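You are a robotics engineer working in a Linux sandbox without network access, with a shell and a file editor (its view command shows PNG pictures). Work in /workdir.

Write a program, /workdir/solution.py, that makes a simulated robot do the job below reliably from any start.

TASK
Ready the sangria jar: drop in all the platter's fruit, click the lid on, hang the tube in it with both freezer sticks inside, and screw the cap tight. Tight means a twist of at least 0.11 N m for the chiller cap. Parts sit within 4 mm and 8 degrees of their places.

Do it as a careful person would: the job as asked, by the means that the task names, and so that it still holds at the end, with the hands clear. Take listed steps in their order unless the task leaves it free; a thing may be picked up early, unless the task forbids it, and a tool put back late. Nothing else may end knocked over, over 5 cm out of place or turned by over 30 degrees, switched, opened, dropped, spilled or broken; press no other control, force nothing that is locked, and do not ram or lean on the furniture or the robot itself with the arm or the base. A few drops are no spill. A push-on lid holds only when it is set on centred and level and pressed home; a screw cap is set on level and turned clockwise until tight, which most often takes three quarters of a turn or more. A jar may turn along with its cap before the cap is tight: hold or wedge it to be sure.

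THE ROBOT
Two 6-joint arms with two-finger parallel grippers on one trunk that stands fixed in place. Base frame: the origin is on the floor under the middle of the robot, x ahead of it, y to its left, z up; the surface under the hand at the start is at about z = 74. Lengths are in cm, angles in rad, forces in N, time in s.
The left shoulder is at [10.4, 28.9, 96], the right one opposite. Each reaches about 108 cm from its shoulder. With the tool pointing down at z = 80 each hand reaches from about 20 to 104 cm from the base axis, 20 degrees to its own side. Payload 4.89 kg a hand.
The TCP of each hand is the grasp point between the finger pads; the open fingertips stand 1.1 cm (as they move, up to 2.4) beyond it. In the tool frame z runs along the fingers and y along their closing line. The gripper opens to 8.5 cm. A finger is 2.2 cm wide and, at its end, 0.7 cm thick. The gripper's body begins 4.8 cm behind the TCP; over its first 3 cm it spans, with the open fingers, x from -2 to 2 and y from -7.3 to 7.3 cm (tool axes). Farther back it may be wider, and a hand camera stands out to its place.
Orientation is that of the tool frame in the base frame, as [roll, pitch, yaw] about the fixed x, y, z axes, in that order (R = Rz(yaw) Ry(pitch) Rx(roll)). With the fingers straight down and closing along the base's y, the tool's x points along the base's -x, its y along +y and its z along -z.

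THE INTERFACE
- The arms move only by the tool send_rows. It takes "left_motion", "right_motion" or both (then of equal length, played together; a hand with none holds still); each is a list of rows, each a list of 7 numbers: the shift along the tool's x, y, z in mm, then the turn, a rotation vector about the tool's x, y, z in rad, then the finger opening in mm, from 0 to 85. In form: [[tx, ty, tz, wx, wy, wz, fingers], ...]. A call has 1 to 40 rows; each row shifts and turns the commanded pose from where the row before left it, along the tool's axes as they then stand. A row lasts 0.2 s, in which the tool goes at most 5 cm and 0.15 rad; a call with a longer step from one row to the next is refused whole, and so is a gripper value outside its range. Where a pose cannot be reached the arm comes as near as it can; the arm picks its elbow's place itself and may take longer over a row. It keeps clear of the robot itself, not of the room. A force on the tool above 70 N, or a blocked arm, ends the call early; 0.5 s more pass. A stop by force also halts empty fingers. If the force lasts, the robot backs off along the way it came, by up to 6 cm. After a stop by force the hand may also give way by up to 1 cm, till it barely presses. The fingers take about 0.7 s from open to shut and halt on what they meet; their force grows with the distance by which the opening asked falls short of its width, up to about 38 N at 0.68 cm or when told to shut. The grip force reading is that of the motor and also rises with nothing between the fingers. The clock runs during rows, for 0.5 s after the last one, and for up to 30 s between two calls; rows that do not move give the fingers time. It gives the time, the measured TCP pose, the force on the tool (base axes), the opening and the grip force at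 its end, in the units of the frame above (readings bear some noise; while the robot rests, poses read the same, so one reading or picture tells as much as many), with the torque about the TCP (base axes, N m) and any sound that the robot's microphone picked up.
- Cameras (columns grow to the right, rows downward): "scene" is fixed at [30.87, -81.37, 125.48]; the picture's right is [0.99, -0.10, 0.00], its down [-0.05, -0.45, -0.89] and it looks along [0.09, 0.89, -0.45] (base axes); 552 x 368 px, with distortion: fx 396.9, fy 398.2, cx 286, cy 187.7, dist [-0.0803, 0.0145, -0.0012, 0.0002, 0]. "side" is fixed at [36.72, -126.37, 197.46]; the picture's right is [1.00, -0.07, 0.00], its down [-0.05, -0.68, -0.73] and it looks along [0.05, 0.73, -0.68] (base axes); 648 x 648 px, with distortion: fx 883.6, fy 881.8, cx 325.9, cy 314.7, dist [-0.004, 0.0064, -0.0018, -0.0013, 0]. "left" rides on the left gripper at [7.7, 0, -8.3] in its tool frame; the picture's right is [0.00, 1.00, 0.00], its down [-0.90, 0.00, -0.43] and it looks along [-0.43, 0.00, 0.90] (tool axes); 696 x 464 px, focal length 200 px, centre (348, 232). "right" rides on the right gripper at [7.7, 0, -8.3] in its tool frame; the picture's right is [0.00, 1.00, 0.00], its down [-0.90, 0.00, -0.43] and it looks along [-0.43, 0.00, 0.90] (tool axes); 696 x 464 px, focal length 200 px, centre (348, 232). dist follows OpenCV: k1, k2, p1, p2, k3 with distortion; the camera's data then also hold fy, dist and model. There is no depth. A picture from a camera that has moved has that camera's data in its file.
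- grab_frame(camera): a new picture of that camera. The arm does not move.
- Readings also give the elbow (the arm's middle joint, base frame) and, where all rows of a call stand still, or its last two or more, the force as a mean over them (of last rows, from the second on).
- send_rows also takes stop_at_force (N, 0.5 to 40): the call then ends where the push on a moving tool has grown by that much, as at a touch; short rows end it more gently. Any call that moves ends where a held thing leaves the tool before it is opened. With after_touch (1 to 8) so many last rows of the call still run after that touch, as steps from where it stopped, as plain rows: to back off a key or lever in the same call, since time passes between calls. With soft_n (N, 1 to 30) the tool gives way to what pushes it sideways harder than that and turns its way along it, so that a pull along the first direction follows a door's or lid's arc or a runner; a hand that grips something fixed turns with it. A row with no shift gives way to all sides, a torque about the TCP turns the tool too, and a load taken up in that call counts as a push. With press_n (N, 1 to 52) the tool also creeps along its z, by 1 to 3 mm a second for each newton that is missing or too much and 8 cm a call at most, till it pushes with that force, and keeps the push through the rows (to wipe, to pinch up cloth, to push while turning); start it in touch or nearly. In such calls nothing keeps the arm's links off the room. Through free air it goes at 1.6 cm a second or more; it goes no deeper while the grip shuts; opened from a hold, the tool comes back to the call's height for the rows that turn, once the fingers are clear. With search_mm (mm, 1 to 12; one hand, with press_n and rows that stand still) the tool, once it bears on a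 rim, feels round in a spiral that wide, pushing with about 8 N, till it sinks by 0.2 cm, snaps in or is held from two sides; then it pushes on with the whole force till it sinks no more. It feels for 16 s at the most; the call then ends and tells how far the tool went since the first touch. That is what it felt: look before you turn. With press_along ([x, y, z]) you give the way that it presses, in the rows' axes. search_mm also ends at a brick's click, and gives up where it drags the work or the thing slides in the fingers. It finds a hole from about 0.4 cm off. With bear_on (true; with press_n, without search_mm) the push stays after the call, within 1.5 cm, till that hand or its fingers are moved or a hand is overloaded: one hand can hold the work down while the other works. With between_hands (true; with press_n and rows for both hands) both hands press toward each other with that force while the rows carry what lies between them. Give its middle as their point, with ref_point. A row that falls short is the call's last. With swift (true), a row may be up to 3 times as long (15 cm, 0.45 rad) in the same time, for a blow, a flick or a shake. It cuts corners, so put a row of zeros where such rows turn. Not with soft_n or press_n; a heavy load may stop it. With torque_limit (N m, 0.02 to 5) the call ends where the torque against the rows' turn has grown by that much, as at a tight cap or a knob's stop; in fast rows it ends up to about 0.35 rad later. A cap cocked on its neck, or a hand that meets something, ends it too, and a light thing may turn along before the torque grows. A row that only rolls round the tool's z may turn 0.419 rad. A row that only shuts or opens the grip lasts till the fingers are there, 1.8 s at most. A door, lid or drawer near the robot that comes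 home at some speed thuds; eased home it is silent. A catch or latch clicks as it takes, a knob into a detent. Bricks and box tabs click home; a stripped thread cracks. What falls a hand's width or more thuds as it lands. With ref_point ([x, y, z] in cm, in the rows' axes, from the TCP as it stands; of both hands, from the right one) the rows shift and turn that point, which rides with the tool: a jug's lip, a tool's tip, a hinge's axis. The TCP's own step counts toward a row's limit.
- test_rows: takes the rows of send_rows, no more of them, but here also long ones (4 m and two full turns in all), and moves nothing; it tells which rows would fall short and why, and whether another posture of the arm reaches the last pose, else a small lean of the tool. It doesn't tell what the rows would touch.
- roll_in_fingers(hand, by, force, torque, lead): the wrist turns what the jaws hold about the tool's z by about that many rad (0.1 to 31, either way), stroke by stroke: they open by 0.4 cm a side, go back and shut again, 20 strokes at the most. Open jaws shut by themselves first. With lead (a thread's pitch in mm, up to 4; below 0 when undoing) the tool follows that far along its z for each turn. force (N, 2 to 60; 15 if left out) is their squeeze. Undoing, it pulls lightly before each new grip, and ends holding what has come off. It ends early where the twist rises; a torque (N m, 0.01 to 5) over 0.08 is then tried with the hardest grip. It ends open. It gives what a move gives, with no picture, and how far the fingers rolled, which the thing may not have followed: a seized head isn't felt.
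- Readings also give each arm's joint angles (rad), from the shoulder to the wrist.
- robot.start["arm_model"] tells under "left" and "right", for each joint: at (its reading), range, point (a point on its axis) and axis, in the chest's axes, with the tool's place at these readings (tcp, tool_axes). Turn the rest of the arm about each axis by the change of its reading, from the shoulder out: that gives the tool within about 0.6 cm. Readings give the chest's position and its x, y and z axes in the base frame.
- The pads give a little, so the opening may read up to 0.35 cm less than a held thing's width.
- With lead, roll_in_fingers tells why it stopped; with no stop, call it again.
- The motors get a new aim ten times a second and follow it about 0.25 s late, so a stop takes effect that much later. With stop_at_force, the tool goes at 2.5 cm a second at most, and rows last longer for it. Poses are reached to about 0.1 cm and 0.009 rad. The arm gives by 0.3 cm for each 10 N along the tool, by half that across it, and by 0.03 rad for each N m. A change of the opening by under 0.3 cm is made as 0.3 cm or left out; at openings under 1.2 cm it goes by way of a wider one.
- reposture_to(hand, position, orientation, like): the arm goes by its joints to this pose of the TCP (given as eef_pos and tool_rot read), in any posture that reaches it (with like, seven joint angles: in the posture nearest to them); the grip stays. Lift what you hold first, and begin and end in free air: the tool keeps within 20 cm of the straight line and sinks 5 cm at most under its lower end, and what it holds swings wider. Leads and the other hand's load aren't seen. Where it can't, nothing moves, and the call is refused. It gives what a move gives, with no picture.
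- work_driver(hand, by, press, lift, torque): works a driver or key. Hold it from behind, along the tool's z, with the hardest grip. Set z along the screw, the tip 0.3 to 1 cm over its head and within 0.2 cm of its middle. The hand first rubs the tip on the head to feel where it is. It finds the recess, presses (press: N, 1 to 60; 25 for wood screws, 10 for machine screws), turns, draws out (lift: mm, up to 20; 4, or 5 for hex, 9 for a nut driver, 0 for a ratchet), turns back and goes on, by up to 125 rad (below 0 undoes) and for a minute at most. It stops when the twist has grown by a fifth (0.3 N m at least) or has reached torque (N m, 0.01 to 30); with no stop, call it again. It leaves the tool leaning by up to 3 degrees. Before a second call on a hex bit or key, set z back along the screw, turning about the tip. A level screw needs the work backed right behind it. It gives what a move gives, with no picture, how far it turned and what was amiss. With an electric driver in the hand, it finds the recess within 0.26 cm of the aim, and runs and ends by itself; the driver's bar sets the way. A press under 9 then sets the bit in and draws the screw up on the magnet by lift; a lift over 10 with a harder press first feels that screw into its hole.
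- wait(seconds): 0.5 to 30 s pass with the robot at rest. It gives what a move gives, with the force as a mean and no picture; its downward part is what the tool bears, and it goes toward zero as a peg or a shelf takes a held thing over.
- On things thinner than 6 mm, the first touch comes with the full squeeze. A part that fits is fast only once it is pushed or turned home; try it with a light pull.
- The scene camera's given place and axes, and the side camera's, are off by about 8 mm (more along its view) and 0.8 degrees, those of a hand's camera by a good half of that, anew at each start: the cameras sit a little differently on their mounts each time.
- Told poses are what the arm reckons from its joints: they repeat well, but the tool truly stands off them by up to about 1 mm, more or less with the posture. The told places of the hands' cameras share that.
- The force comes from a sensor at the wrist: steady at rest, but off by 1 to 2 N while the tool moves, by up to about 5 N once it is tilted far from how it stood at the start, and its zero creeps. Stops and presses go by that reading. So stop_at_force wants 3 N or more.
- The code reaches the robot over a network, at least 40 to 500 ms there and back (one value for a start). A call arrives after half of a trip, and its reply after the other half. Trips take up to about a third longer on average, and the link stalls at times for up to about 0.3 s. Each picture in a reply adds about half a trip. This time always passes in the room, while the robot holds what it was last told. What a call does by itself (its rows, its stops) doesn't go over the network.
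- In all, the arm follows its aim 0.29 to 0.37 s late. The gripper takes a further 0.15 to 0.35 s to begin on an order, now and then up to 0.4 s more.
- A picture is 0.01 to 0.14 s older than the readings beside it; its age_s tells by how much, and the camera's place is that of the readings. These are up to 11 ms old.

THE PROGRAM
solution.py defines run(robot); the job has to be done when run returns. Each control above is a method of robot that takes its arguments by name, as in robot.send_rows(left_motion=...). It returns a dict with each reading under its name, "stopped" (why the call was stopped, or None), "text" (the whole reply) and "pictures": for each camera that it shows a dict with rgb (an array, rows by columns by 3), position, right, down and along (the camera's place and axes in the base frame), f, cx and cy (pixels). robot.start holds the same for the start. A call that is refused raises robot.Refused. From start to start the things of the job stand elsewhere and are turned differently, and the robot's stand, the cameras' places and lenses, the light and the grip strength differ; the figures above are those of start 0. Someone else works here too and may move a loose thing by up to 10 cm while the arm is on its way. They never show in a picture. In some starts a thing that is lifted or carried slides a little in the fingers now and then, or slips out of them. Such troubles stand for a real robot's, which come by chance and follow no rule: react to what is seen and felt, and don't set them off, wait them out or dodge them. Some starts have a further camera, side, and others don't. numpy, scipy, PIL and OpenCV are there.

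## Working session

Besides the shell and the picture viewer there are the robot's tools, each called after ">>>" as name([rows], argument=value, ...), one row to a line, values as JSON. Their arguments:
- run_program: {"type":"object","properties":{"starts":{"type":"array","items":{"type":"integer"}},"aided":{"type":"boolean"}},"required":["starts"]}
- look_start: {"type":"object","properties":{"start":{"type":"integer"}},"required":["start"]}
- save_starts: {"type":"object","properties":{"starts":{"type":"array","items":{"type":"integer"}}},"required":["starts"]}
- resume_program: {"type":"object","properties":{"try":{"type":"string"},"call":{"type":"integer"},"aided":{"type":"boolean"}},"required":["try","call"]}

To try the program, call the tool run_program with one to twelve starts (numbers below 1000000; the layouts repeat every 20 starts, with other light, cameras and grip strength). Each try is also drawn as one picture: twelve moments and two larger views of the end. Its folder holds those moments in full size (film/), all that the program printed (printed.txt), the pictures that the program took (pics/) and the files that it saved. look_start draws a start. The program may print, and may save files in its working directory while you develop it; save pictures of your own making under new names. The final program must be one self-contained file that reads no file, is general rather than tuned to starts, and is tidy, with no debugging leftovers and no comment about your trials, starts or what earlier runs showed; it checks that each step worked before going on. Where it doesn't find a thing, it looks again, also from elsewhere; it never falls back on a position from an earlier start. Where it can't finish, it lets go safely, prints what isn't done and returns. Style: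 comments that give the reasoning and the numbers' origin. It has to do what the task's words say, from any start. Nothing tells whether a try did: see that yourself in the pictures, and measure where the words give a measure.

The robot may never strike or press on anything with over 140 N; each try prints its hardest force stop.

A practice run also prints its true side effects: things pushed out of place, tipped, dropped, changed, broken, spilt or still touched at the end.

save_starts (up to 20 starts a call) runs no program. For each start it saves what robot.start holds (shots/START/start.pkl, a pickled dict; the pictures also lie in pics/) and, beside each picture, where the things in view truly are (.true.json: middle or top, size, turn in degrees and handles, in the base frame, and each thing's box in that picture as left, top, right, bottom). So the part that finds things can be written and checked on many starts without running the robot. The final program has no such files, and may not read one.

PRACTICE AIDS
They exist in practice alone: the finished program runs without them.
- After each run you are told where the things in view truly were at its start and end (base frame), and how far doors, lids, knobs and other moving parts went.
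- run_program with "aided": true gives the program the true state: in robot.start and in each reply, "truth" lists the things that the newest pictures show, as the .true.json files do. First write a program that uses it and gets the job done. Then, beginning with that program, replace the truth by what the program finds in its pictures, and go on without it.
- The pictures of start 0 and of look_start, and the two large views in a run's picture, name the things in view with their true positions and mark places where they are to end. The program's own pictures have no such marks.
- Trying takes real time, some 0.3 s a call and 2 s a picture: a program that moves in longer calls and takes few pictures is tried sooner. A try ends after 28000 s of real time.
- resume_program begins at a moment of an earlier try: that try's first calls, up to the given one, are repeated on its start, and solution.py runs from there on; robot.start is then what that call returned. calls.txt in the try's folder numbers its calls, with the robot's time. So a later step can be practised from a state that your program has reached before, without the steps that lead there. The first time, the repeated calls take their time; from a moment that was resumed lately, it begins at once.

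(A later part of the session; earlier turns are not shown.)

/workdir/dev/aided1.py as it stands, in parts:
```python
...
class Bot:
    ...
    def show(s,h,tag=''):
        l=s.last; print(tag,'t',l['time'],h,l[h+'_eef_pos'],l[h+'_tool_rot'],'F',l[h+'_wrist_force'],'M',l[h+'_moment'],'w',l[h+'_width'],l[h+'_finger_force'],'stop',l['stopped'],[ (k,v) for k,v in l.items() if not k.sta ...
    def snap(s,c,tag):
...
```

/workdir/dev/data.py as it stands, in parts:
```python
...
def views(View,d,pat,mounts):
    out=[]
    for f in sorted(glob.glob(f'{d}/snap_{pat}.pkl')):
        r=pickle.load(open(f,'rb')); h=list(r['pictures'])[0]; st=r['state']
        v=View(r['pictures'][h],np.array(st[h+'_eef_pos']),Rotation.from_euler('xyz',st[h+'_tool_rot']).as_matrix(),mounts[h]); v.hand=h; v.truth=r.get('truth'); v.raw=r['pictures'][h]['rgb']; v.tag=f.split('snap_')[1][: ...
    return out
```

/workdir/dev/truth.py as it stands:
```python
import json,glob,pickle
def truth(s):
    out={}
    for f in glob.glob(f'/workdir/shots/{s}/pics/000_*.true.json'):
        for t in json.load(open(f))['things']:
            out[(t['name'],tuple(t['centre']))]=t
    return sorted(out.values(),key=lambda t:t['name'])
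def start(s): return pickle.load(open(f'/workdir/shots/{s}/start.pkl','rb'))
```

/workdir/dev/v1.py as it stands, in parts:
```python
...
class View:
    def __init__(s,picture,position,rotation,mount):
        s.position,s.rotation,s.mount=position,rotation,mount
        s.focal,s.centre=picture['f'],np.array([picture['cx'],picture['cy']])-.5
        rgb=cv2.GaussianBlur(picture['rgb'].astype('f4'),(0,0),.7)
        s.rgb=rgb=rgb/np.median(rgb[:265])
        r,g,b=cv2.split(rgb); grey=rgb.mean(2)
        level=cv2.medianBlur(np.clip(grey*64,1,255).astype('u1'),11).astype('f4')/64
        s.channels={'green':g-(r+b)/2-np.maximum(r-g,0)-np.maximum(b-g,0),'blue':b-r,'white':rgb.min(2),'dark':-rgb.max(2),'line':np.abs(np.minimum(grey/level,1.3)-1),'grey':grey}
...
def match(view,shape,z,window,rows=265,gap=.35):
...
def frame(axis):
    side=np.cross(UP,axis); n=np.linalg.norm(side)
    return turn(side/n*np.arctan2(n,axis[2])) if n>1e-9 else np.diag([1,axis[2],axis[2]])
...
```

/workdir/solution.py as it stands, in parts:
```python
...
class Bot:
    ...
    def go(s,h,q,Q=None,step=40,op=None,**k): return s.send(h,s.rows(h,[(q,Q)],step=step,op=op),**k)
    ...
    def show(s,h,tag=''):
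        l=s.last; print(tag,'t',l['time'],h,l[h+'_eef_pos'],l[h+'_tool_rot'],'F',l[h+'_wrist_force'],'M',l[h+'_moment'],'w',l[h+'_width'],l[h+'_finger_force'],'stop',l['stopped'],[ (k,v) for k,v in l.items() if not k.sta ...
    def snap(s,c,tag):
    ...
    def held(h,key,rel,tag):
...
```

View /workdir/dev/a.png

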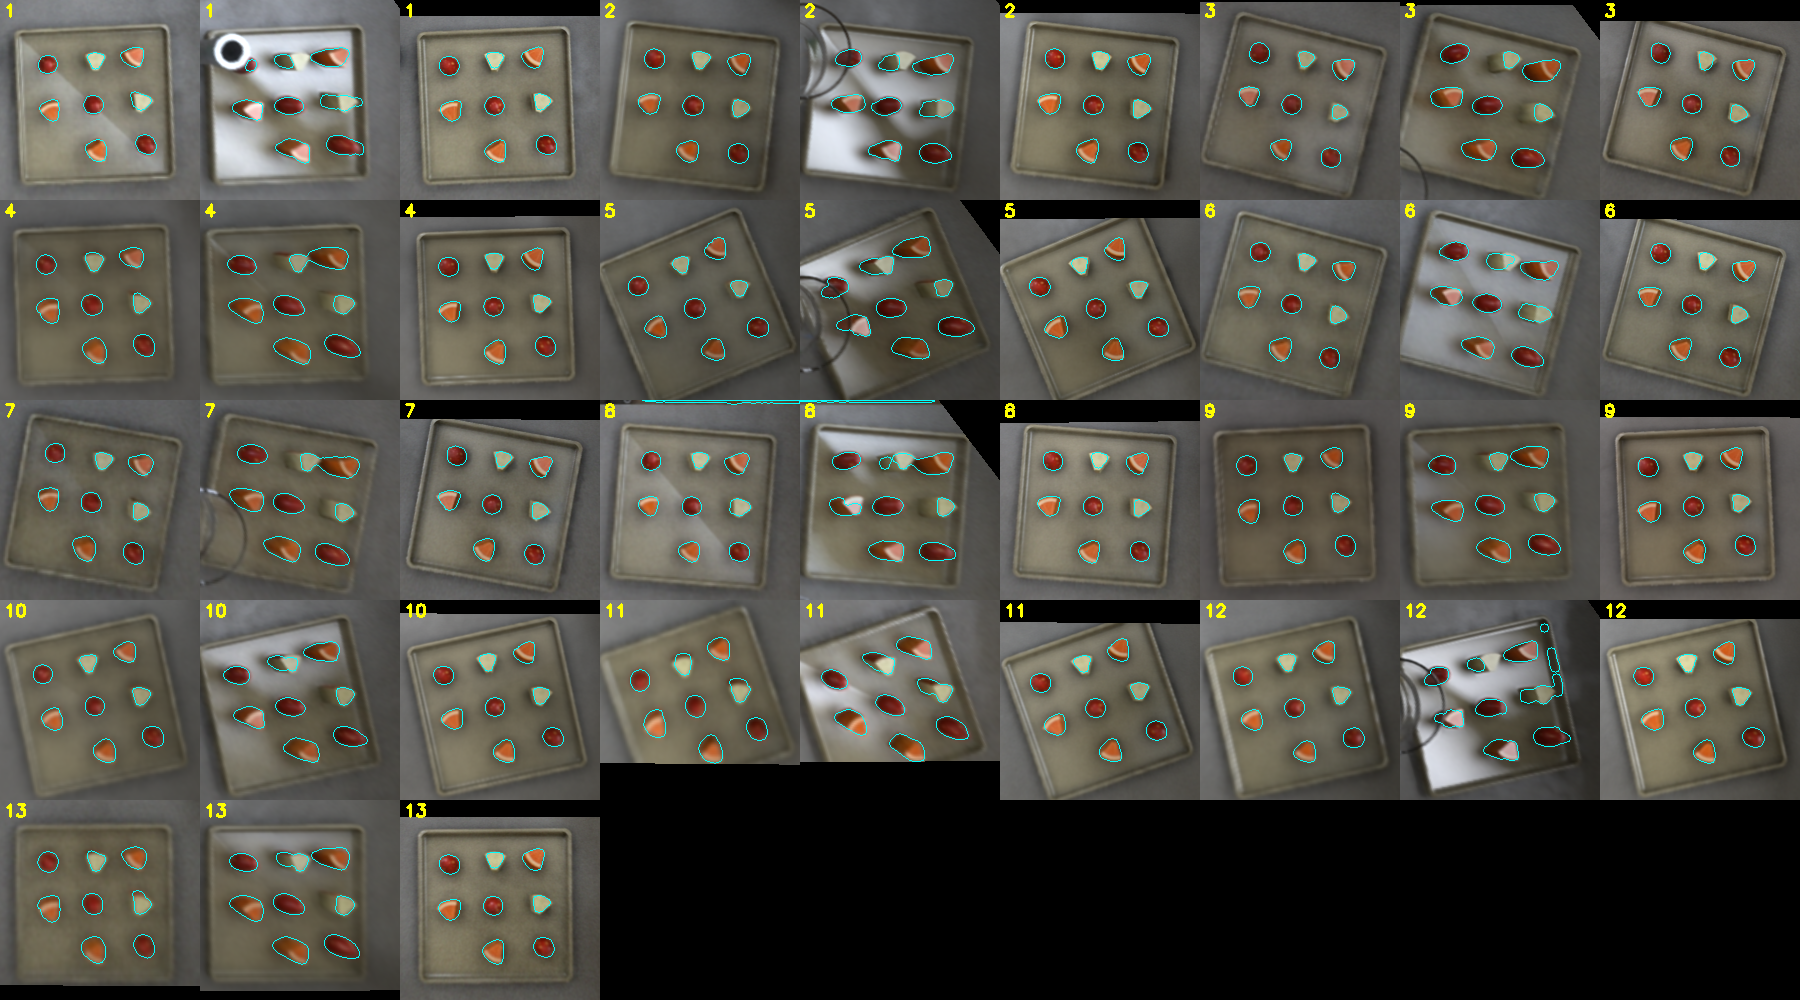

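```bash
cd /workdir/dev; cat > t7.py <<'E'
from truth import *; import numpy as np, cv2
np.set_printoptions(precision=1,suppress=True,linewidth=170)
for s in range(20):
    st=start(s); am=st['arm_model']
    if s==0: print({k:(v if k!='joints' else v[0]) for k,v in am['left'].items()} if isinstance(am['left'],dict) else am['left'][0]); print([k for k in st if 'chest' in k])
    T=truth(s); P=[t for t in T if t['name'].split()[-1] in('lid','tube','stick','cap')]; J=[t for t in T if 'sangria' in t['name']][0]['centre']
    O=[t for t in T if t not in P and not any(k in t['name'] for k in('sangria','chunk','straw','platter','leaflet'))]
    r=lambda c,b:np.hypot(c[0]-6,c[1]-b)
    print(s,'jar',J[:2],'R %.0f L %.0f'%(r(J,-42),r(J,42)),' '.join('%s %.0f/%.0f'%(t['name'].split()[-1][:3],r(t['centre'],-42),r(t['centre'],42)) for t in P),'other',min([(round(float(np.linalg.norm(np.subtract(o['centre'],t['centre'])[:2]))),o['name']) for o in O for t in P] or [0]))
st=start(17); p=st['pictures']['scene']; J=[t for t in truth(17) if 'sangria' in t['name']][0]['centre']
A=np.array([p['right'],p['down'],p['along']]); im=cv2.resize(p['rgb'][...,::-1],None,fx=5,fy=5,interpolation=cv2.INTER_CUBIC); im=np.clip((im.astype('f4')-50)*2,0,255).astype('u1')
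def pr(X): q=(np.array(X)-p['position'])@A.T; return tuple((cv2.projectPoints(q[None],np.zeros(3),np.zeros(3),np.array([[p['f'],0,p['cx']],[0,p.get('fy',p['f']),p['cy']],[0,0,1.]]),np.array(p.get('dist',[0.]*5)))[0].ravel()*5).astype(int).tolist())
for z in range(74,94,2):
    for r in(-6.55,-5,5,6.55): cv2.circle(im,pr([J[0]+r*A[0,0],J[1]+r*A[0,1],z]),2,(0,0,255),-1)
c=pr(J); cv2.imwrite('a.png',im[c[1]-300:c[1]+300,c[0]-220:c[0]+220])
E
python t7.py
```

```text
{'at': [-0.32044, -0.02234, 0.0, 1.82439, 1.8017, 1.57045, -0.32166], 'range': [[-2.96706, 2.96706], [-1.65806, 1.95477], [0.0, 0.0], [0.03491, 2.86234], [-1.15192, 4.76475], [-2.96706, 2.96706], [-3.05433, 3.05433]], 'point': [[6.0, 42.0, 0.0], [10.35, 28.9, 0.0], [10.35, 28.9, 0.0], [5.32, 41.04, 42.49], [41.54, 53.05, 33.5], [45.54, 41.0, 33.5], [55.02, 44.14, 23.49]], 'axis': [[0.0, 0.0, -1.0], [-0.3149, 0.9491, 0.0], [0.0, 0.0, 0.0], [-0.3149, 0.9491, 0.0], [0.3149, -0.9491, 0.0], [0.9491, 0.3149, -0.0006], [0.0004, 0.0005, 1.0]], 'slides': [False, False, False, False, False, False, False], 'tcp': [55.02, 44.14, 9.29], 'tool_axes': [[-1.0, 0.0013, 0.0004], [0.0013, 1.0, -0.0005], [-0.0004, -0.0005, -1.0]]}
['chest position', 'chest axes']
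0 jar [31.9, 1.7] R 51 L 48 cap 38/69 tub 70/61 sti 52/81 sti 40/87 lid 57/65 other 0
1 jar [58.3, -6.3] R 63 L 71 cap 58/90 tub 69/46 sti 76/64 sti 47/74 lid 57/53 other 0
2 jar [38.0, 1.0] R 54 L 52 cap 61/70 tub 26/73 sti 53/89 sti 41/80 lid 44/69 other 0
3 jar [49.8, -0.6] R 60 L 61 cap 36/76 tub 52/78 sti 50/50 sti 43/80 lid 41/59 other 0
4 jar [55.1, -7.1] R 60 L 69 cap 40/73 tub 57/48 sti 50/77 sti 55/91 lid 47/60 other 0
5 jar [46.3, 6.4] R 63 L 54 cap 61/72 tub 43/69 sti 40/55 sti 30/79 lid 54/45 other 0
6 jar [50.3, -4.3] R 58 L 64 cap 45/75 tub 72/72 sti 69/76 sti 57/48 lid 56/92 other 0
7 jar [55.2, 5.7] R 69 L 61 cap 43/76 tub 61/94 sti 57/76 sti 78/74 lid 57/51 other 0
8 jar [57.3, 5.1] R 70 L 63 cap 34/72 tub 50/51 sti 44/75 sti 56/53 lid 45/64 other 0
9 jar [40.2, -13.2] R 45 L 65 cap 64/66 tub 66/81 sti 33/79 sti 69/62 lid 54/89 other (28, 'spritzer glass')
10 jar [49.8, -4.8] R 57 L 64 cap 52/55 tub 53/88 sti 47/59 sti 39/83 lid 41/71 other 0
11 jar [72.4, 0.4] R 79 L 78 cap 78/95 tub 49/84 sti 52/77 sti 80/108 lid 60/70 other (25, 'spritzer glass')
12 jar [43.3, 1.8] R 58 L 55 cap 50/47 tub 32/70 sti 66/66 sti 39/62 lid 45/73 other 0
13 jar [54.1, 0.6] R 64 L 63 cap 61/45 tub 46/83 sti 40/65 sti 54/87 lid 48/54 other 0
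14 jar [49.3, 13.3] R 70 L 52 cap 39/65 tub 54/79 sti 70/29 sti 29/69 lid 50/56 other 0
15 jar [44.2, -5.2] R 53 L 61 cap 32/86 tub 43/87 sti 45/68 sti 43/78 lid 39/59 other 0
16 jar [52.9, 1.1] R 64 L 62 cap 46/80 tub 43/54 sti 25/77 sti 30/77 lid 40/68 other 0
17 jar [39.3, 9.9] R 62 L 46 cap 53/80 tub 43/70 sti 59/69 sti 56/64 lid 46/57 other 0
18 jar [50.8, 3.8] R 64 L 59 cap 31/70 tub 58/42 sti 47/72 sti 58/83 lid 44/57 other 0
19 jar [51.3, 4.7] R 65 L 59 cap 52/67 tub 88/57 sti 46/73 sti 61/74 lid 48/53 other 0
```

View /workdir/dev/a.png

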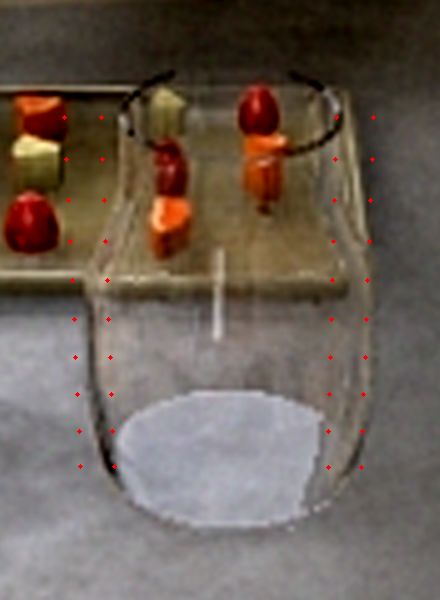

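```bash
cd /workdir/dev/src; cat > a_head.py <<'E'
"""Ready the sangria jar: fruit in, lid clicked on, tube hung, sticks in, cap screwed tight.

Everything is found with the two hand cameras. Apart from the fruit, all things are round and of
known size, so each is found by matching its outline. The cameras' mounts are off by more than the
fits allow (cap 1.5 mm, tube 2 mm), so each is first calibrated on the things themselves.
Every step is checked by touch and by sight, and is done again if the check fails.

Lengths are in cm and angles in rad, in the base frame; only finger openings and rows are in mm.
"""
from dataclasses import dataclass, field

import cv2
import numpy as np
from scipy.optimize import least_squares
from scipy.spatial.transform import Rotation

UP = np.array([0.0, 0.0, 1.0])
TABLE = 74.0
WORK_AREA = (20.0, 92.0, -52.0, 56.0)  # x and y limits of what the hands reach on the table


class Trouble(Exception):
    """A step did not go as planned; looking again and repeating it may help."""


def turn(vector):
    return Rotation.from_rotvec(vector).as_matrix()


def unit(vector):
    return vector / np.linalg.norm(vector, axis=-1, keepdims=True)


def heading(angle):
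    """Level unit vector(s) at the given angle(s) from the base's x."""
    return np.stack([np.cos(angle), np.sin(angle), 0 * angle], axis=-1)


def around(count):
    return heading(np.arange(count) * 2 * np.pi / count)


def at_height(point, z):
    return np.array([point[0], point[1], z])


def apart(a, b):
    """Distance as seen from above."""
    return np.linalg.norm(np.subtract(a, b)[..., :2], axis=-1)


def square(centre, half):
    return centre[0] - half, centre[0] + half, centre[1] - half, centre[1] + half


# ---------------------------------------------------------------------------------- the things

@dataclass(frozen=True)
class Kind:
    """A kind of thing. Sizes are those of the set's parts; heights count from its foot."""
    name: str
    rings: tuple     # (radius, height) of the circles whose common outline a camera matches
    channel: str     # the picture channel in which that outline stands out
    contrast: float  # the step in that channel that counts as a clear edge
    radius: float    # radius and height of the whole thing
    height: float
    width: float = 0.0  # width where it is gripped
    grip: float = 0.0   # height of the TCP for that grip; the tips reach 2.1 to 2.4 below it
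    seat: float = 0.0   # height of its foot over the table once it is in place


# Of the clear jar only the rim shows, and of the steel tube only the dark bore.
JAR = Kind("jar", ((4.54, 18.0),), "line", 0.10, 6.55, 18.0)
LID = Kind("lid", ((4.9, 0.8), (4.9, 1.2)), "green", 0.12, 4.9, 3.2, 4.3, 3.8, 17.2)
TUBE = Kind("tube", ((1.34, 10.5),), "dark", 0.45, 2.1, 10.6, 4.1, 11.3, 11.2)
STICK = Kind("freezer stick", ((1.0, 0.0), (1.18, 0.2), (1.18, 4.6), (1.0, 4.8)), "blue", 0.35,
             1.2, 4.8, 2.4, 5.6, 11.6)
CAP = Kind("cap", ((2.6, 0.0), (2.6, 2.9)), "white", 0.30, 2.65, 2.9, 5.15, 3.4, 19.25)
# Fruit lies on the platter's floor, 0.5 over the table; its grip height clears that floor.
FRUIT = Kind("fruit", (), "", 0.0, 1.7, 3.3, 2.6, 3.35)
PARTS = {LID: 1, TUBE: 1, STICK: 2, CAP: 1}


@dataclass(eq=False)
class Thing:
    kind: Kind
    foot: np.ndarray  # middle of the end that it normally stands on
    axis: np.ndarray = field(default_factory=UP.copy)  # from its foot to its head
    outline: np.ndarray = None  # of fruit: its edge as seen from above


E
cat > b_vision.py <<'E'
# --------------------------------------------------------------------------------------- sight

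# The hand camera's place and its right, down and viewing axes in the tool frame, as specified.
CAMERA_AT = np.array([7.7, 0.0, -8.3])
CAMERA_AXES = turn([0, -np.arctan2(0.43, 0.903), 0]) @ turn([0, 0, np.pi / 2])
CLEAR_ROWS = 265  # the fingers never show above this row of the picture
CLOSE_ROWS = 345  # a thing between the fingers shows above this one
CELL = 0.15       # cell size of the plan views, about a pixel at 30 cm


class View:
    """A hand camera's picture, with the tool's pose and the camera's corrected mount."""

    def __init__(self, picture, position, rotation, mount, tint):
        self.position, self.rotation, self.mount, self.tint = position, rotation, mount, tint
        self.focal = picture["f"]
        self.centre = np.array([picture["cx"], picture["cy"]]) - 0.5
        rgb = cv2.GaussianBlur(picture["rgb"].astype(np.float32), (0, 0), 0.7)
        self.rgb = rgb = rgb / np.median(rgb[:CLEAR_ROWS])  # the table's brightness becomes 1
        red, green, blue = cv2.split(rgb)
        grey = rgb.mean(axis=2)
        level = cv2.medianBlur(np.clip(grey * 64, 1, 255).astype(np.uint8), 11) / np.float32(64)
        self.channels = {
            "green": green - (red + blue) / 2 - np.maximum(rgb.max(axis=2) - green, 0),
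            "blue": blue - red,
            "white": rgb.min(axis=2),
            "dark": -rgb.max(axis=2),
            "line": np.abs(np.minimum(grey / level, 1.3) - 1),  # thin lines, dark or glinting
        }

    def camera(self, mount=None):
        """Place and axes of the camera; a mount is a shift and a turn from the specified ones."""
        mount = self.mount if mount is None else mount
        return (self.position + self.rotation @ (CAMERA_AT + mount[:3]),
                self.rotation @ CAMERA_AXES @ turn(mount[3:]))

    def project(self, points, mount=None):
        place, axes = self.camera(mount)
        local = (points - place) @ axes
        return local[..., :2] / np.maximum(local[..., 2:], 0.1) * self.focal + self.centre

    def shows(self, points, margin=0):
        pixel = self.project(points)
        limit = np.array([self.rgb.shape[1] - 1, CLEAR_ROWS])
        return ((pixel > margin) & (pixel < limit - margin)).all(axis=-1)

    def sample(self, image, points):
        pixel = self.project(points).astype(np.float32)[None]
        return cv2.remap(image, pixel[..., 0], pixel[..., 1], cv2.INTER_LINEAR)[0]

    def plan(self, image, z, window, rows, pad):
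        """The level plane at z seen from above, with pad cells round it; NaN where not seen."""
        place, axes = self.camera()
        x0, x1, y0, y1 = window
        lens = np.array([[self.focal, 0, self.centre[0]], [0, self.focal, self.centre[1]],
                         [0, 0, 1]])
        cells = np.array([[0, CELL, x0 - pad * CELL - place[0]],
                          [CELL, 0, y0 - pad * CELL - place[1]], [0, 0, z - place[2]]])
        size = (round((y1 - y0) / CELL) + 2 * pad, round((x1 - x0) / CELL) + 2 * pad)
        return cv2.warpPerspective(image[:rows], lens @ axes.T @ cells, size,
                                   flags=cv2.INTER_LINEAR | cv2.WARP_INVERSE_MAP,
                                   borderValue=(np.nan,) * 3)

    def offsets(self, window):
        """x and y of a plan's cells, counted from the camera."""
        place = self.camera()[0]
        x = window[0] + np.arange(round((window[1] - window[0]) / CELL)) * CELL - place[0]
        y = window[2] + np.arange(round((window[3] - window[2]) / CELL)) * CELL - place[1]
        return x.astype(np.float32)[:, None], y.astype(np.float32)[None, :]


def disc(radius):
    return cv2.getStructuringElement(cv2.MORPH_ELLIPSE, (2 * round(radius / CELL) + 1,) * 2)


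def match_round(view, kind, z, window, rows):
    """For each cell: which share of the outline of an upright thing there shows, and is in view."""
    radius = max(r for r, _ in kind.rings)
    heights = [h for r, h in kind.rings if r == radius]
    gap = 0.35  # an edge is sampled this far to either side
    pad = int((radius + gap) / CELL) + 2
    low, high = (view.plan(view.channels[kind.channel], z + h, window, rows, pad)
                 for h in (heights[0], heights[-1]))
    x, y = view.offsets(window)

    def shifted(plan, direction, distance):
        i, j = np.rint(direction[:2] * distance / CELL).astype(int) + pad
        return plan[i:i + x.size, j:j + y.size]

    def edge(plan, direction):
        inner, outer = (shifted(plan, direction, radius + side * gap) for side in (-1, 1))
        if kind.channel == "line":
            return shifted(plan, direction, radius) - np.minimum(inner, outer)
        return np.minimum(inner, shifted(high, direction, 0.6 * radius)) - outer

    directions = around(32).astype(np.float32)
    score = seen = 0
    for n in directions:
        # The upper circle bounds the side away from the camera, the lower one the near side.
        step = np.where(x * n[0] + y * n[1] > 0, edge(high, n), edge(low, n))
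        seen = seen + np.isfinite(step).astype(np.float32)
        score = score + np.nan_to_num(np.clip(step / kind.contrast, -1, 1))
    enough = seen > 0.6 * len(directions)
    return score / np.maximum(seen, 1) * enough, enough


def fruit_mask(view, z, window, rows):
    """Cells that show fruit (small, warm patches, redder or brighter than what is round them)."""
    pad = 20
    plan = view.plan(view.rgb / view.tint, z + 2.3, window, rows, pad)
    seen = np.isfinite(plan).all(axis=2)
    red, _, blue = cv2.split(np.log(np.clip(cv2.blur(np.nan_to_num(plan), (3, 3)), 0.1, 9)))

    def rise(channel):
        # The opening discounts the platter's corners, the median the gaps between shadows.
        level = np.clip(channel * 60 + 100, 0, 255).astype(np.uint8)
        level[~seen] = 255
        ground = np.maximum(cv2.morphologyEx(level, cv2.MORPH_OPEN, disc(2.3)),
                            cv2.medianBlur(level, 51))
        return (level.astype(np.float32) - ground) / 60

    # Apple, the palest fruit, is 0.25 warmer than the table and 0.6 brighter than the platter.
    mask = (red - blue > 0.1) & ((rise(red - blue) > 0.22) | (rise(red) > 0.25)) & seen
    mask = cv2.morphologyEx(mask.astype(np.uint8), cv2.MORPH_CLOSE, disc(0.3))
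    mask = cv2.morphologyEx(mask, cv2.MORPH_OPEN, disc(0.6))
    seen = cv2.erode(seen.astype(np.uint8), disc(2.0))
    return mask[pad:-pad, pad:-pad], seen[pad:-pad, pad:-pad] > 0


def match_fruit(view, _, z, window, rows):
    mask, seen = fruit_mask(view, z, window, rows)
    return cv2.filter2D(mask.astype(np.float32), -1, disc(1.2) / disc(1.2).sum()), seen


def search(views, kind, z, window, count=1, slack=0.6, rows=CLEAR_ROWS):
    """The best places for a thing's foot at height z, as (score, foot), by all views together.

    Only a real thing is at the same place in all views; the leaflet's drawings are not.
    The views may disagree by slack.
    """
    total = weight = 0
    for view in views:
        score, seen = (match_fruit if kind is FRUIT else match_round)(view, kind, z, window, rows)
        # Beyond about 50 degrees from the vertical, outlines get too flat to match.
        seen = seen & (np.hypot(*view.offsets(window)) < 1.3 * (view.camera()[0][2] - z - kind.height))
        total = total + cv2.dilate(score.astype(np.float32), disc(slack)) * seen
        weight = weight + seen
    score = (total / np.maximum(weight, min(2, len(views)))).astype(np.float32)
    if slack:
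        score = cv2.GaussianBlur(score, (0, 0), slack / CELL / 2)
    found = []
    for _ in range(count):
        i, j = np.unravel_index(score.argmax(), score.shape)
        found.append((score[i, j], np.array([window[0] + i * CELL, window[2] + j * CELL, z])))
        cv2.circle(score, (int(j), int(i)), int(2.3 / CELL), -1, -1)  # no two are nearer
    return found


def outline(view, points, count=80):
    """Evenly spaced points on the outline of a convex body, and its outward normals there."""
    pixels = view.project(points)
    first = cv2.convexHull(pixels.astype(np.float32), returnPoints=False)[:, 0]
    second = np.roll(first, -1)
    sides = pixels[second] - pixels[first]
    run = np.r_[0, np.cumsum(np.linalg.norm(sides, axis=1))]
    k, part = np.divmod(np.interp((np.arange(count) + 0.5) / count * run[-1], run,
                                  np.arange(len(run))), 1)
    k, part = k.astype(int), part[:, None]
    return (points[first[k]] * (1 - part) + points[second[k]] * part,
            unit(sides[k, ::-1] * [1, -1]))


def edges(view, channel, pixels, normals, reach):
    """How far along each normal the strongest edge lies (px), and how strong it is."""
    steps = np.arange(-reach - 1.5, reach + 1.51, 0.25)
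    grid = (pixels[:, None] + steps[None, :, None] * normals[:, None]).astype(np.float32)
    values = cv2.remap(view.channels[channel], grid[..., 0], grid[..., 1], cv2.INTER_CUBIC,
                       borderValue=np.nan)
    response = np.nan_to_num(values[:, 6:-6] if channel == "line"
                             else values[:, :-12] - values[:, 12:])
    best = response.argmax(axis=1)
    k = np.clip(best, 1, response.shape[1] - 2)
    before, peak, after = (response[np.arange(len(k)), k + d] for d in (-1, 0, 1))
    vertex = 0.125 * (before - after) / np.minimum(before - 2 * peak + after, -1e-9)
    return steps[6:-6][k] + np.clip(vertex, -0.25, 0.25), peak * (best == k)


def fit(view, thing, freedoms, reaches=(4, 3, 2, 2)):
    """Fit a thing's outline to a picture; gives the moved thing and the share of edge that fits.

    Each row of freedoms is a likely shift and turn (about the head). The outline may also grow
    evenly, which takes up what blur does to an edge.
    """
    kind, freedoms = thing.kind, np.asarray(freedoms, float)
    length = kind.rings[-1][1]
    across = np.linalg.svd(thing.axis[None])[2][1:]
    body = np.concatenate([around(60)[:, :2] @ across * r + thing.axis * (h - length)
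                           for r, h in kind.rings])
    head = thing.foot + thing.axis * length
    amounts = np.zeros(len(freedoms) + 1)
    prior = np.diag([1.0] * len(freedoms) + [4.0])
    for reach in reaches:
        motion = amounts[:-1] @ freedoms
        pivot = head + motion[:3]
        points, normals = outline(view, body @ turn(motion[3:]).T + pivot)
        pixels = view.project(points)
        off, strength = edges(view, kind.channel, pixels + amounts[-1] * normals, normals, reach)
        trust = np.clip(strength / kind.contrast, 0, 1) ** 2 * (strength > 0.4 * kind.contrast)
        moved = [view.project(points + 1e-3 * (f[:3] + np.cross(f[3:], points - pivot)))
                 for f in freedoms]
        slopes = np.stack([((m - pixels) * normals).sum(axis=1) / 1e-3 for m in moved]
                          + [np.ones(len(points))], axis=1)
        change = np.zeros_like(amounts)
        for n in range(1, 7):  # reweighted least squares, ever less tolerant of stray edges
            weight = trust / (1 + ((off - slopes @ change) / max(0.4, reach / n)) ** 2)
            change = np.linalg.solve(slopes.T @ (slopes * weight[:, None]) + prior,
                                     slopes.T @ (weight * off) - prior @ amounts)
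        amounts += change
    motion = amounts[:-1] @ freedoms
    axis = turn(motion[3:]) @ thing.axis
    share = np.mean((trust > 0.25) & (np.abs(off - slopes @ change) < 1))
    return Thing(kind, head + motion[:3] - axis * length, axis), share


SLIDING = 5 * np.eye(6)[:2]  # freedoms of a thing that stands on something level


def locate(view, thing, span=1.5, rows=CLEAR_ROWS, least=0.5):
    """The thing as this picture shows it within span of where it was, or None."""
    score, foot = search([view], thing.kind, thing.foot[2], square(thing.foot, span),
                         slack=0, rows=rows)[0]
    if score < least:
        return None
    if thing.kind is not FRUIT:
        found, share = fit(view, Thing(thing.kind, foot), SLIDING)
        note('   locate', thing.kind.name, score, share, found.foot) #dev
        return found if share >= least else None
    window = square(foot, 3.0)
    mask = fruit_mask(view, foot[2], window, rows)[0]
    middle = len(mask) // 2
    near = cv2.circle(np.zeros_like(mask), (middle, middle), round(2.3 / CELL), 1, -1)
    edge = max(cv2.findContours(mask & near, cv2.RETR_EXTERNAL, cv2.CHAIN_APPROX_NONE)[0],
               key=cv2.contourArea)
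    edge = edge[:, 0, ::-1] * CELL + [window[0], window[2]]
    return Thing(FRUIT, at_height(edge.mean(axis=0), foot[2]), outline=edge)


def calibrate(views, things, mount):
    """Correct a camera's mount, in place, until its views agree on where the things are."""
    heads = np.array([UP * thing.kind.rings[-1][1] for thing in things])
    feet = np.array([thing.foot for thing in things])
    for span in (2.0, 0.8):
        sightings = []
        for view in views:
            for i, thing in enumerate(things):
                if view.shows(feet[i] + heads[i], margin=15):
                    found = locate(view, Thing(thing.kind, feet[i]), span)
                    if found:
                        sightings.append((view, i, view.project(found.foot + heads[i])))

        def misfit(x):
            points = np.c_[x[6:].reshape(-1, 2), feet[:, 2]] + heads
            # Against 0.3 px of noise, a mount is off by about 0.5 cm and 0.01 rad.
            return np.concatenate([view.project(points[i], x[:6]) - pixel
                                   for view, i, pixel in sightings]
                                  + [0.3 * x[:3] / 0.5, 0.3 * x[3:6] / 0.01,
                                     0.01 * (x[6:] - feet[:, :2].ravel())])

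        result = least_squares(misfit, np.r_[mount, feet[:, :2].ravel()], loss="cauchy",
                               f_scale=span / 2, x_scale="jac")
        mount[:], feet[:, :2] = result.x[:6], result.x[6:].reshape(-1, 2)
    errors = np.linalg.norm(result.fun[:2 * len(sightings)].reshape(-1, 2), axis=1)
    note('calibrated', mount[:3], np.degrees(mount[3:]), np.bincount([i for _, i, _ in sightings]), np.percentile(errors, [50, 90]), np.sum(errors < 0.8)) #dev
    return np.sum(errors < 0.8)


E
cat > c_arm.py <<'E'
# -------------------------------------------------------------------------------------- motion

TRAVEL = 102.0   # TCP height at which the fingers and short parts pass over the finished jar
SURVEY = 109.0   # TCP height for looking over the table; a held tube passes the jar, too
TOUCH = 5.0      # N; well over the wrist sensor's noise in motion
WRIST = 2.9      # the wrist rolls 3.05 to either side of the arm's plane
REACH = 85.0     # from an arm's first axis, with the tool down at travel height


def attitude(yaw, pitch=0.0):
    """Tool axes: at 0, 0 the fingers point down and the camera is on the robot's side.

    Pitch lifts the fingers toward the heading, away from the camera; they always close level.
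    """
    return turn(UP * yaw) @ turn([0, -pitch, 0]) @ np.diag([-1.0, 1.0, -1.0])


class Arm:
    def __init__(self, robot, side):
        self.robot, self.side = robot, side
        self.sign = 1 if side == "left" else -1
        joints = np.array(robot.start["arm_model"][side]["point"])
        self.base = joints[0] + robot.start["chest position"]
        self.offset = apart(joints[0], joints[1])  # of the arm's plane from its first axis
        self.mount, self.tint = np.zeros(6), np.ones(3, np.float32)
        self.opening, self.yaw = 85.0, 0.0
        self.held = None  # the thing in the fingers, in tool axes
        self.read(robot.start)

    def read(self, reply):
        self.reply = reply
        self.position = np.array(reply[self.side + "_eef_pos"], float)
        self.rotation = Rotation.from_euler("xyz", reply[self.side + "_tool_rot"]).as_matrix()
        self.width = reply[self.side + "_width"]
        self.squeeze = reply[self.side + "_finger_force"]
        yaw = np.arctan2(-self.rotation[0, 1], self.rotation[1, 1])
        plane = self.plane(self.position)
        self.yaw = plane + (yaw - plane + np.pi) % (2 * np.pi) - np.pi
        self.pitch = np.arctan2(self.rotation[:, 2] @ heading(self.yaw), -self.rotation[2, 2])

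    def plane(self, point):
        """Heading of the arm's plane with the TCP over this point: the wrist's middle yaw."""
        x, y = point[:2] - self.base[:2]
        return np.arctan2(y, x) + self.sign * np.arcsin(self.offset / max(np.hypot(x, y), 20))

    def rows(self, target, yaw, pitch, step=4.0):
        count = int(np.ceil(max(np.linalg.norm(target - self.position) / step, 1,
                                (np.hypot(yaw - self.yaw, pitch - self.pitch)) / 0.13)))
        shift = (target - self.position) / count * 10
        rows, before = [], self.rotation
        for done in np.arange(1, count + 1) / count:
            after = attitude(self.yaw + done * (yaw - self.yaw),
                             self.pitch + done * (pitch - self.pitch))
            rows.append([*(before.T @ shift), *Rotation.from_matrix(before.T @ after).as_rotvec()])
            before = after
        return rows

    def send(self, rows, **options):
        """Play rows (without the opening); gives why they were stopped, or None."""
        rows = [[*map(float, row), float(self.opening)] for row in rows]
        for i in range(0, len(rows), 40):
            self.read(self.robot.send_rows(**{self.side + "_motion": rows[i:i + 40]}, **options))
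            if self.reply["stopped"]:
                break
        if self.held and self.width < 1.0:
            self.held = None
            raise Trouble("it slipped out of the fingers")
        return self.reply["stopped"]

    def move(self, target, yaw=None, pitch=None, within=0.5):
        """Go straight to a pose through free air, correcting until it is reached."""
        yaw = self.yaw if yaw is None else yaw
        pitch = self.pitch if pitch is None else pitch
        for _ in range(3):
            stopped = self.send(self.rows(target, yaw, pitch))
            if stopped:
                raise Trouble(stopped)
            error = np.linalg.norm(target - self.position)
            if error < within:
                break
        if error > 0.5 or abs(yaw - self.yaw) + abs(pitch - self.pitch) > 0.05:
            raise Trouble(f"the {self.side} hand does not reach {target.round(1)}")

    def rise(self, z=TRAVEL):
        if self.position[2] < z - 0.5:
            self.move(at_height(self.position, z))

    def travel(self, target, yaw=0.0, pitch=0.0):
        """Go up, then across."""
        self.rise(min(target[2], SURVEY))
        self.move(target, yaw, pitch)

    def lower(self, target, step=1.0):
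        """Go slowly toward a point and stop at a touch; tells whether something was touched."""
        return bool(self.send(self.rows(target, self.yaw, self.pitch, step), stop_at_force=TOUCH))

    def grip(self, opening):
        self.opening = min(opening, 85.0)
        self.send([np.zeros(6)])

    def release(self, margin=15.0):
        self.held = None
        self.grip(self.width * 10 + margin)

    def look(self):
        # The arm lags its aim, so it must settle for the picture to match the readings.
        self.read(self.robot.wait(seconds=0.5))
        picture = self.robot.grab_frame(camera=self.side)["pictures"][self.side]
        return View(picture, self.position, self.rotation, self.mount, self.tint)

    def hold(self, thing):
        self.held = Thing(thing.kind, self.rotation.T @ (thing.foot - self.position),
                          self.rotation.T @ thing.axis)

    def load(self):
        """The held thing in the base frame."""
        return Thing(self.held.kind, self.position + self.rotation @ self.held.foot,
                     self.rotation @ self.held.axis)


def hand_points(opening):
    """Points on the hand in the tool frame, about 1 cm apart, for a finger opening in cm."""
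    half = opening / 2
    # The fingers ride on 5.7 cm links, so their tips advance as they close.
    tip = np.sqrt(5.71 ** 2 - (half - 0.49) ** 2) - 3.25
    # Cross-sections (z, x from, x to, y to either side): tips, fingers, links and body.
    sections = [(tip, -1.1, 1.1, half + 0.8), (tip - 1.0, -1.1, 1.1, half + 1.3),
                (tip - 3.6, -1.1, 1.1, half + 1.4), (tip - 4.5, -1.9, 1.9, half + 3.2),
                (-5.2, -1.9, 1.9, max(half + 3.2, 6.2)), (-7.3, -1.9, 1.9, max(half + 3.2, 6.9)),
                (-8.5, -5.5, 9.9, 2.2), (-12.0, -5.5, 9.9, 2.2), (-10.5, -3.5, 3.5, 3.5),
                (-15.0, -3.8, 3.8, 3.8), (-20.0, -7.0, 7.0, 7.0), (-28.0, -8.0, 8.0, 8.0)]
    return np.array([(x, y, z) for z, x0, x1, side in sections
                     for x in np.linspace(x0, x1, int(x1 - x0) + 1)
                     for y in np.linspace(-side, side, int(2 * side) + 1)])


def clearance(points, thing):
    """The least gap between a thing and points that come straight down to where they are."""
    kind = thing.kind
    if kind is JAR:
        # Belly, shoulder and neck with the lid's flange; then the lid's neck with tube and cap.
        radius = np.interp(points[:, 2] - TABLE, [10.5, 15.0, 18.5, 18.6], [6.55, 4.9, 4.9, 2.7])
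        return np.maximum(apart(points, thing.foot) - radius, points[:, 2] - TABLE - 23).min()
    spine = thing.foot + np.linspace(0, kind.height, 5)[:, None] * thing.axis
    top = spine[:, 2].max() + kind.radius * np.hypot(*thing.axis[:2])
    return np.maximum(apart(points[:, None], spine).min(axis=1) - kind.radius,
                      points[:, 2] - top).min()


E
cat > d_job.py <<'E'
# ------------------------------------------------------------------------------------- the job

# The least score of all views together at which a thing counts as found.
FOUND = {JAR: 0.55, LID: 0.65, TUBE: 0.72, STICK: 0.65, CAP: 0.65, FRUIT: 0.6}
# TCP x, y and yaw from which the left hand sees its half of the table; the right one mirrors it.
LOOKOUTS = ((46, 20, 0.0), (66, 18, 0.0), (56, 26, 1.5), (50, 4, 1.5), (56, 2, -1.3))


class Job:
    def __init__(self, robot):
        self.left, self.right = Arm(robot, "left"), Arm(robot, "right")
        self.arm = None     # the arm at work; the other one is parked
        self.jar = None
        self.lid_on = False
        self.loose = []     # parts and fruit on the table
        self.foreign = []   # fruit-like things that are not the platter's

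    # Looking

    def use(self, arm):
        if arm is not self.arm:
            self.park(self.left if arm is self.right else self.right)
            self.arm = arm

    @staticmethod
    def park(arm):
        arm.rise()
        arm.move(np.array([36.0, 38.0 * arm.sign, 112.0]), 0.0, 0.0)

    def sweep(self, arm, shift=0.0):
        """Pictures of the arm's half of the table; a shift gives other points of view."""
        self.use(arm)
        views = []
        for x, y, yaw in LOOKOUTS:
            arm.travel(np.array([x - shift, (y + shift) * arm.sign, SURVEY]),
                       (yaw + shift / 20) * arm.sign)
            views.append(arm.look())
        return views

    @staticmethod
    def find(views, kind, count, z=TABLE, window=WORK_AREA):
        found = search(views, kind, z, window, count + 1) #dev
        note('find', kind.name, *found) #dev
        return [Thing(kind, foot) for score, foot in search(views, kind, z, window, count)
                if score > FOUND[kind]]

    def prepare(self, arm):
        """Calibrate the arm's camera; gives its pictures of the table."""
        for shift in (0.0, 5.0, -5.0):
            views = self.sweep(arm, shift)
            marks = self.find(views, JAR, 1)
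            if not marks:
                continue
            for kind, count in PARTS.items():
                marks += self.find(views, kind, count)
            # Close views from all round, of the high rim and the low parts, fix the mount.
            close = []
            for roll in (-1.9, -0.6, 0.6, 1.9):
                arm.travel(at_height(marks[0].foot, TRAVEL - 2), arm.plane(marks[0].foot) + roll)
                close.append(arm.look())
            jar_stayed = sum(bool(locate(view, marks[0], 2.0)) for view in close) >= 3
            if jar_stayed and calibrate(views + close, marks, arm.mount) >= 16:
                # The table is grey: its colour round the things is the camera's colour cast.
                spots = np.concatenate([thing.foot + 6 * around(24) for thing in marks])
                tint = np.median(np.concatenate([view.sample(view.rgb, spots)[view.shows(spots)]
                                                 for view in views]), axis=0)
                arm.tint[:] = tint / tint.mean()
                self.jar = marks[0]
                return views
        raise Trouble(f"the {arm.side} camera could not be calibrated")

    def survey(self):
        views = self.prepare(self.right) + self.prepare(self.left)
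        for kind, count in PARTS.items():
            self.loose += self.find(views, kind, count)
        # The platter's fruit is the largest group of fruit-like things.
        fruit = self.find_fruit(views)
        groups = [[b for b in fruit if apart(a.foot, b.foot) < 25] for a in fruit]
        group = max(groups, key=len, default=[])
        self.foreign = [piece for piece in fruit if piece not in group]
        self.loose += group

    def find_fruit(self, views):
        return [piece for piece in self.find(views, FRUIT, 20)
                if apart(piece.foot, self.jar.foot) > JAR.radius
                and all(apart(piece.foot, other.foot) > 3 for other in self.foreign)]

    def of_kind(self, kind):
        return [thing for thing in self.loose if thing.kind is kind]

    def hunt(self, kind, count, shift):
        """Search the whole table anew for things of a kind, with the other hand too if need be."""
        views = []
        for arm in (self.arm, self.left if self.arm is self.right else self.right):
            views += self.sweep(arm, shift)
            found = self.find_fruit(views) if kind is FRUIT else self.find(views, kind, count)
            if len(found) >= count:
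                break
        self.loose = [thing for thing in self.loose if thing.kind is not kind] + found

    def jar_top(self):
        """What shows of the jar's mouth: its rim, or later the lid."""
        return Thing(LID, at_height(self.jar.foot, TABLE + LID.seat)) if self.lid_on else self.jar

    def inspect_jar(self, z=TRAVEL):
        """Look straight down on the jar, following it if it was moved; gives the picture."""
        arm = self.arm
        for attempt in range(5):
            # Heading across the arm, the TCP can stand beside the jar without reaching farther.
            yaw = arm.plane(self.jar.foot) + 1.2 * arm.sign
            arm.travel(at_height(self.jar.foot + 7 * heading(yaw), z), yaw)
            view, top = arm.look(), self.jar_top()
            found = locate(view, top)
            if found:
                self.jar = Thing(JAR, at_height(found.foot, TABLE))
                return view
            found = self.find(self.sweep(arm, 3.0 * (attempt % 3)), top.kind, 1, top.foot[2])
            if found:
                self.jar = Thing(JAR, at_height(found[0].foot, TABLE))
        raise Trouble("the jar is not to be seen")

    def jar_below(self):
        """Whether the jar is still where it was, seen past the fingers."""
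        found = locate(self.arm.look(), self.jar_top(), rows=CLOSE_ROWS, least=0.35)
        return bool(found) and apart(found.foot, self.jar.foot) < 0.35

    def follow(self, view, thing, span=1.5, rows=CLEAR_ROWS):
        found = locate(view, thing, span, rows)
        if not found:
            raise Trouble(f"the {thing.kind.name} is not where it was")
        return found

    # Picking up and carrying

    def choose_arm(self, thing):
        """The arm with the shorter reach to thing and jar; the one at work keeps a close case."""
        return min((self.left, self.right),
                   key=lambda arm: max(apart(thing.foot, arm.base), apart(self.jar.foot, arm.base))
                   - (8 if arm is self.arm else 0))

    def plan_grip(self, thing, opening):
        """The yaw and pitch that keep the hand clear of everything else."""
        kind = thing.kind
        tcp = at_height(thing.foot, thing.foot[2] + kind.grip)
        hand = hand_points(opening / 10)
        others = [other for other in [self.jar] + self.loose
                  if other is not thing and apart(other.foot, tcp) < 30]
        best = None
        for yaw in self.arm.plane(tcp) + np.arange(-WRIST, WRIST + 0.01, 0.1):
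            points = hand @ attitude(yaw).T + tcp
            gap = min([clearance(points, other) for other in others] + [1.5])
            cost = -gap + 0.1 * abs(yaw)
            if kind is FRUIT:  # a chunk sits best across its least width
                cost += np.ptp(thing.outline @ heading(yaw + np.pi / 2)[:2])
            if best is None or cost < best[0]:
                best = cost, gap, yaw
        note('grip plan', kind.name, best) #dev
        if best[1] < 0.2:
            raise Trouble(f"there is no room to grip the {kind.name}")
        return best[2], 0.0

    def pick(self, thing):
        kind = thing.kind
        self.use(self.choose_arm(thing))
        arm = self.arm
        arm.opening = opening = 10 * kind.width + 18
        arm.travel(at_height(thing.foot + [4, 0, 0], TRAVEL))
        found = self.follow(arm.look(), thing, 2.0)
        thing.foot, thing.outline = found.foot, found.outline
        yaw, pitch = self.plan_grip(thing, opening)
        arm.move(at_height(thing.foot, TRAVEL - 2), yaw, pitch)
        # Look again just over it: this is sharper, and it may have been moved meanwhile.
        if arm.lower(thing.foot + UP * (kind.grip + 6)):
            raise Trouble(f"the hand met something over the {kind.name}")
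        found = self.follow(arm.look(), thing, 1.0, CLOSE_ROWS)
        if kind is not FRUIT:
            thing.foot = found.foot
        if arm.lower(thing.foot + UP * kind.grip):
            raise Trouble(f"the hand met something at the {kind.name}")
        if kind is FRUIT:
            self.grip_gently()
        else:
            thing.foot = self.follow(arm.look(), thing, 0.8, CLOSE_ROWS).foot
            arm.grip(0)
            if abs(arm.width - kind.width) > 0.45:
                raise Trouble(f"the fingers missed the {kind.name}")
        arm.hold(thing)
        arm.held.foot[1] = 0.0  # the fingers centre it
        self.loose.remove(thing)
        arm.rise(self.carry_height())

    def grip_gently(self):
        """Close by the gripper's least steps until the fruit is felt; a berry bursts near 20 N."""
        for opening in range(32, 16, -3):
            self.arm.grip(opening)
            if self.arm.squeeze > 1.5:
                return
        raise Trouble("the fingers missed the fruit")

    def carry_height(self):
        return max(TRAVEL, TABLE + 23.5 + self.arm.held.kind.grip)

    def aim(self, z):
        """Bring the held part upright over the middle of the jar, its foot at height z."""
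        arm = self.arm
        view = self.inspect_jar(self.carry_height())
        # It may have slid along the pads or swung between them.
        x, y, along = arm.rotation.T
        still = np.zeros(3)
        load, share = fit(view, arm.load(), [[*0.3 * x, *still], [*0.3 * y, *still],
                                             [*0.3 * along, *still], [*still, *0.03 * y]],
                          reaches=(8, 5, 3, 2, 2))
        note('in hand', load.kind.name, share, arm.rotation.T @ (load.foot - arm.position) - arm.held.foot, np.degrees(arm.rotation.T @ load.axis - arm.held.axis)) #dev
        if share < 0.4:
            raise Trouble(f"the {load.kind.name} sits badly in the fingers")
        arm.hold(load)
        pitch = arm.pitch + np.arcsin(load.axis @ heading(arm.yaw))
        tcp = at_height(self.jar.foot, z) - attitude(arm.yaw, pitch) @ arm.held.foot
        arm.move(at_height(tcp, arm.position[2]), pitch=pitch)
        arm.move(tcp, pitch=pitch, within=0.03)

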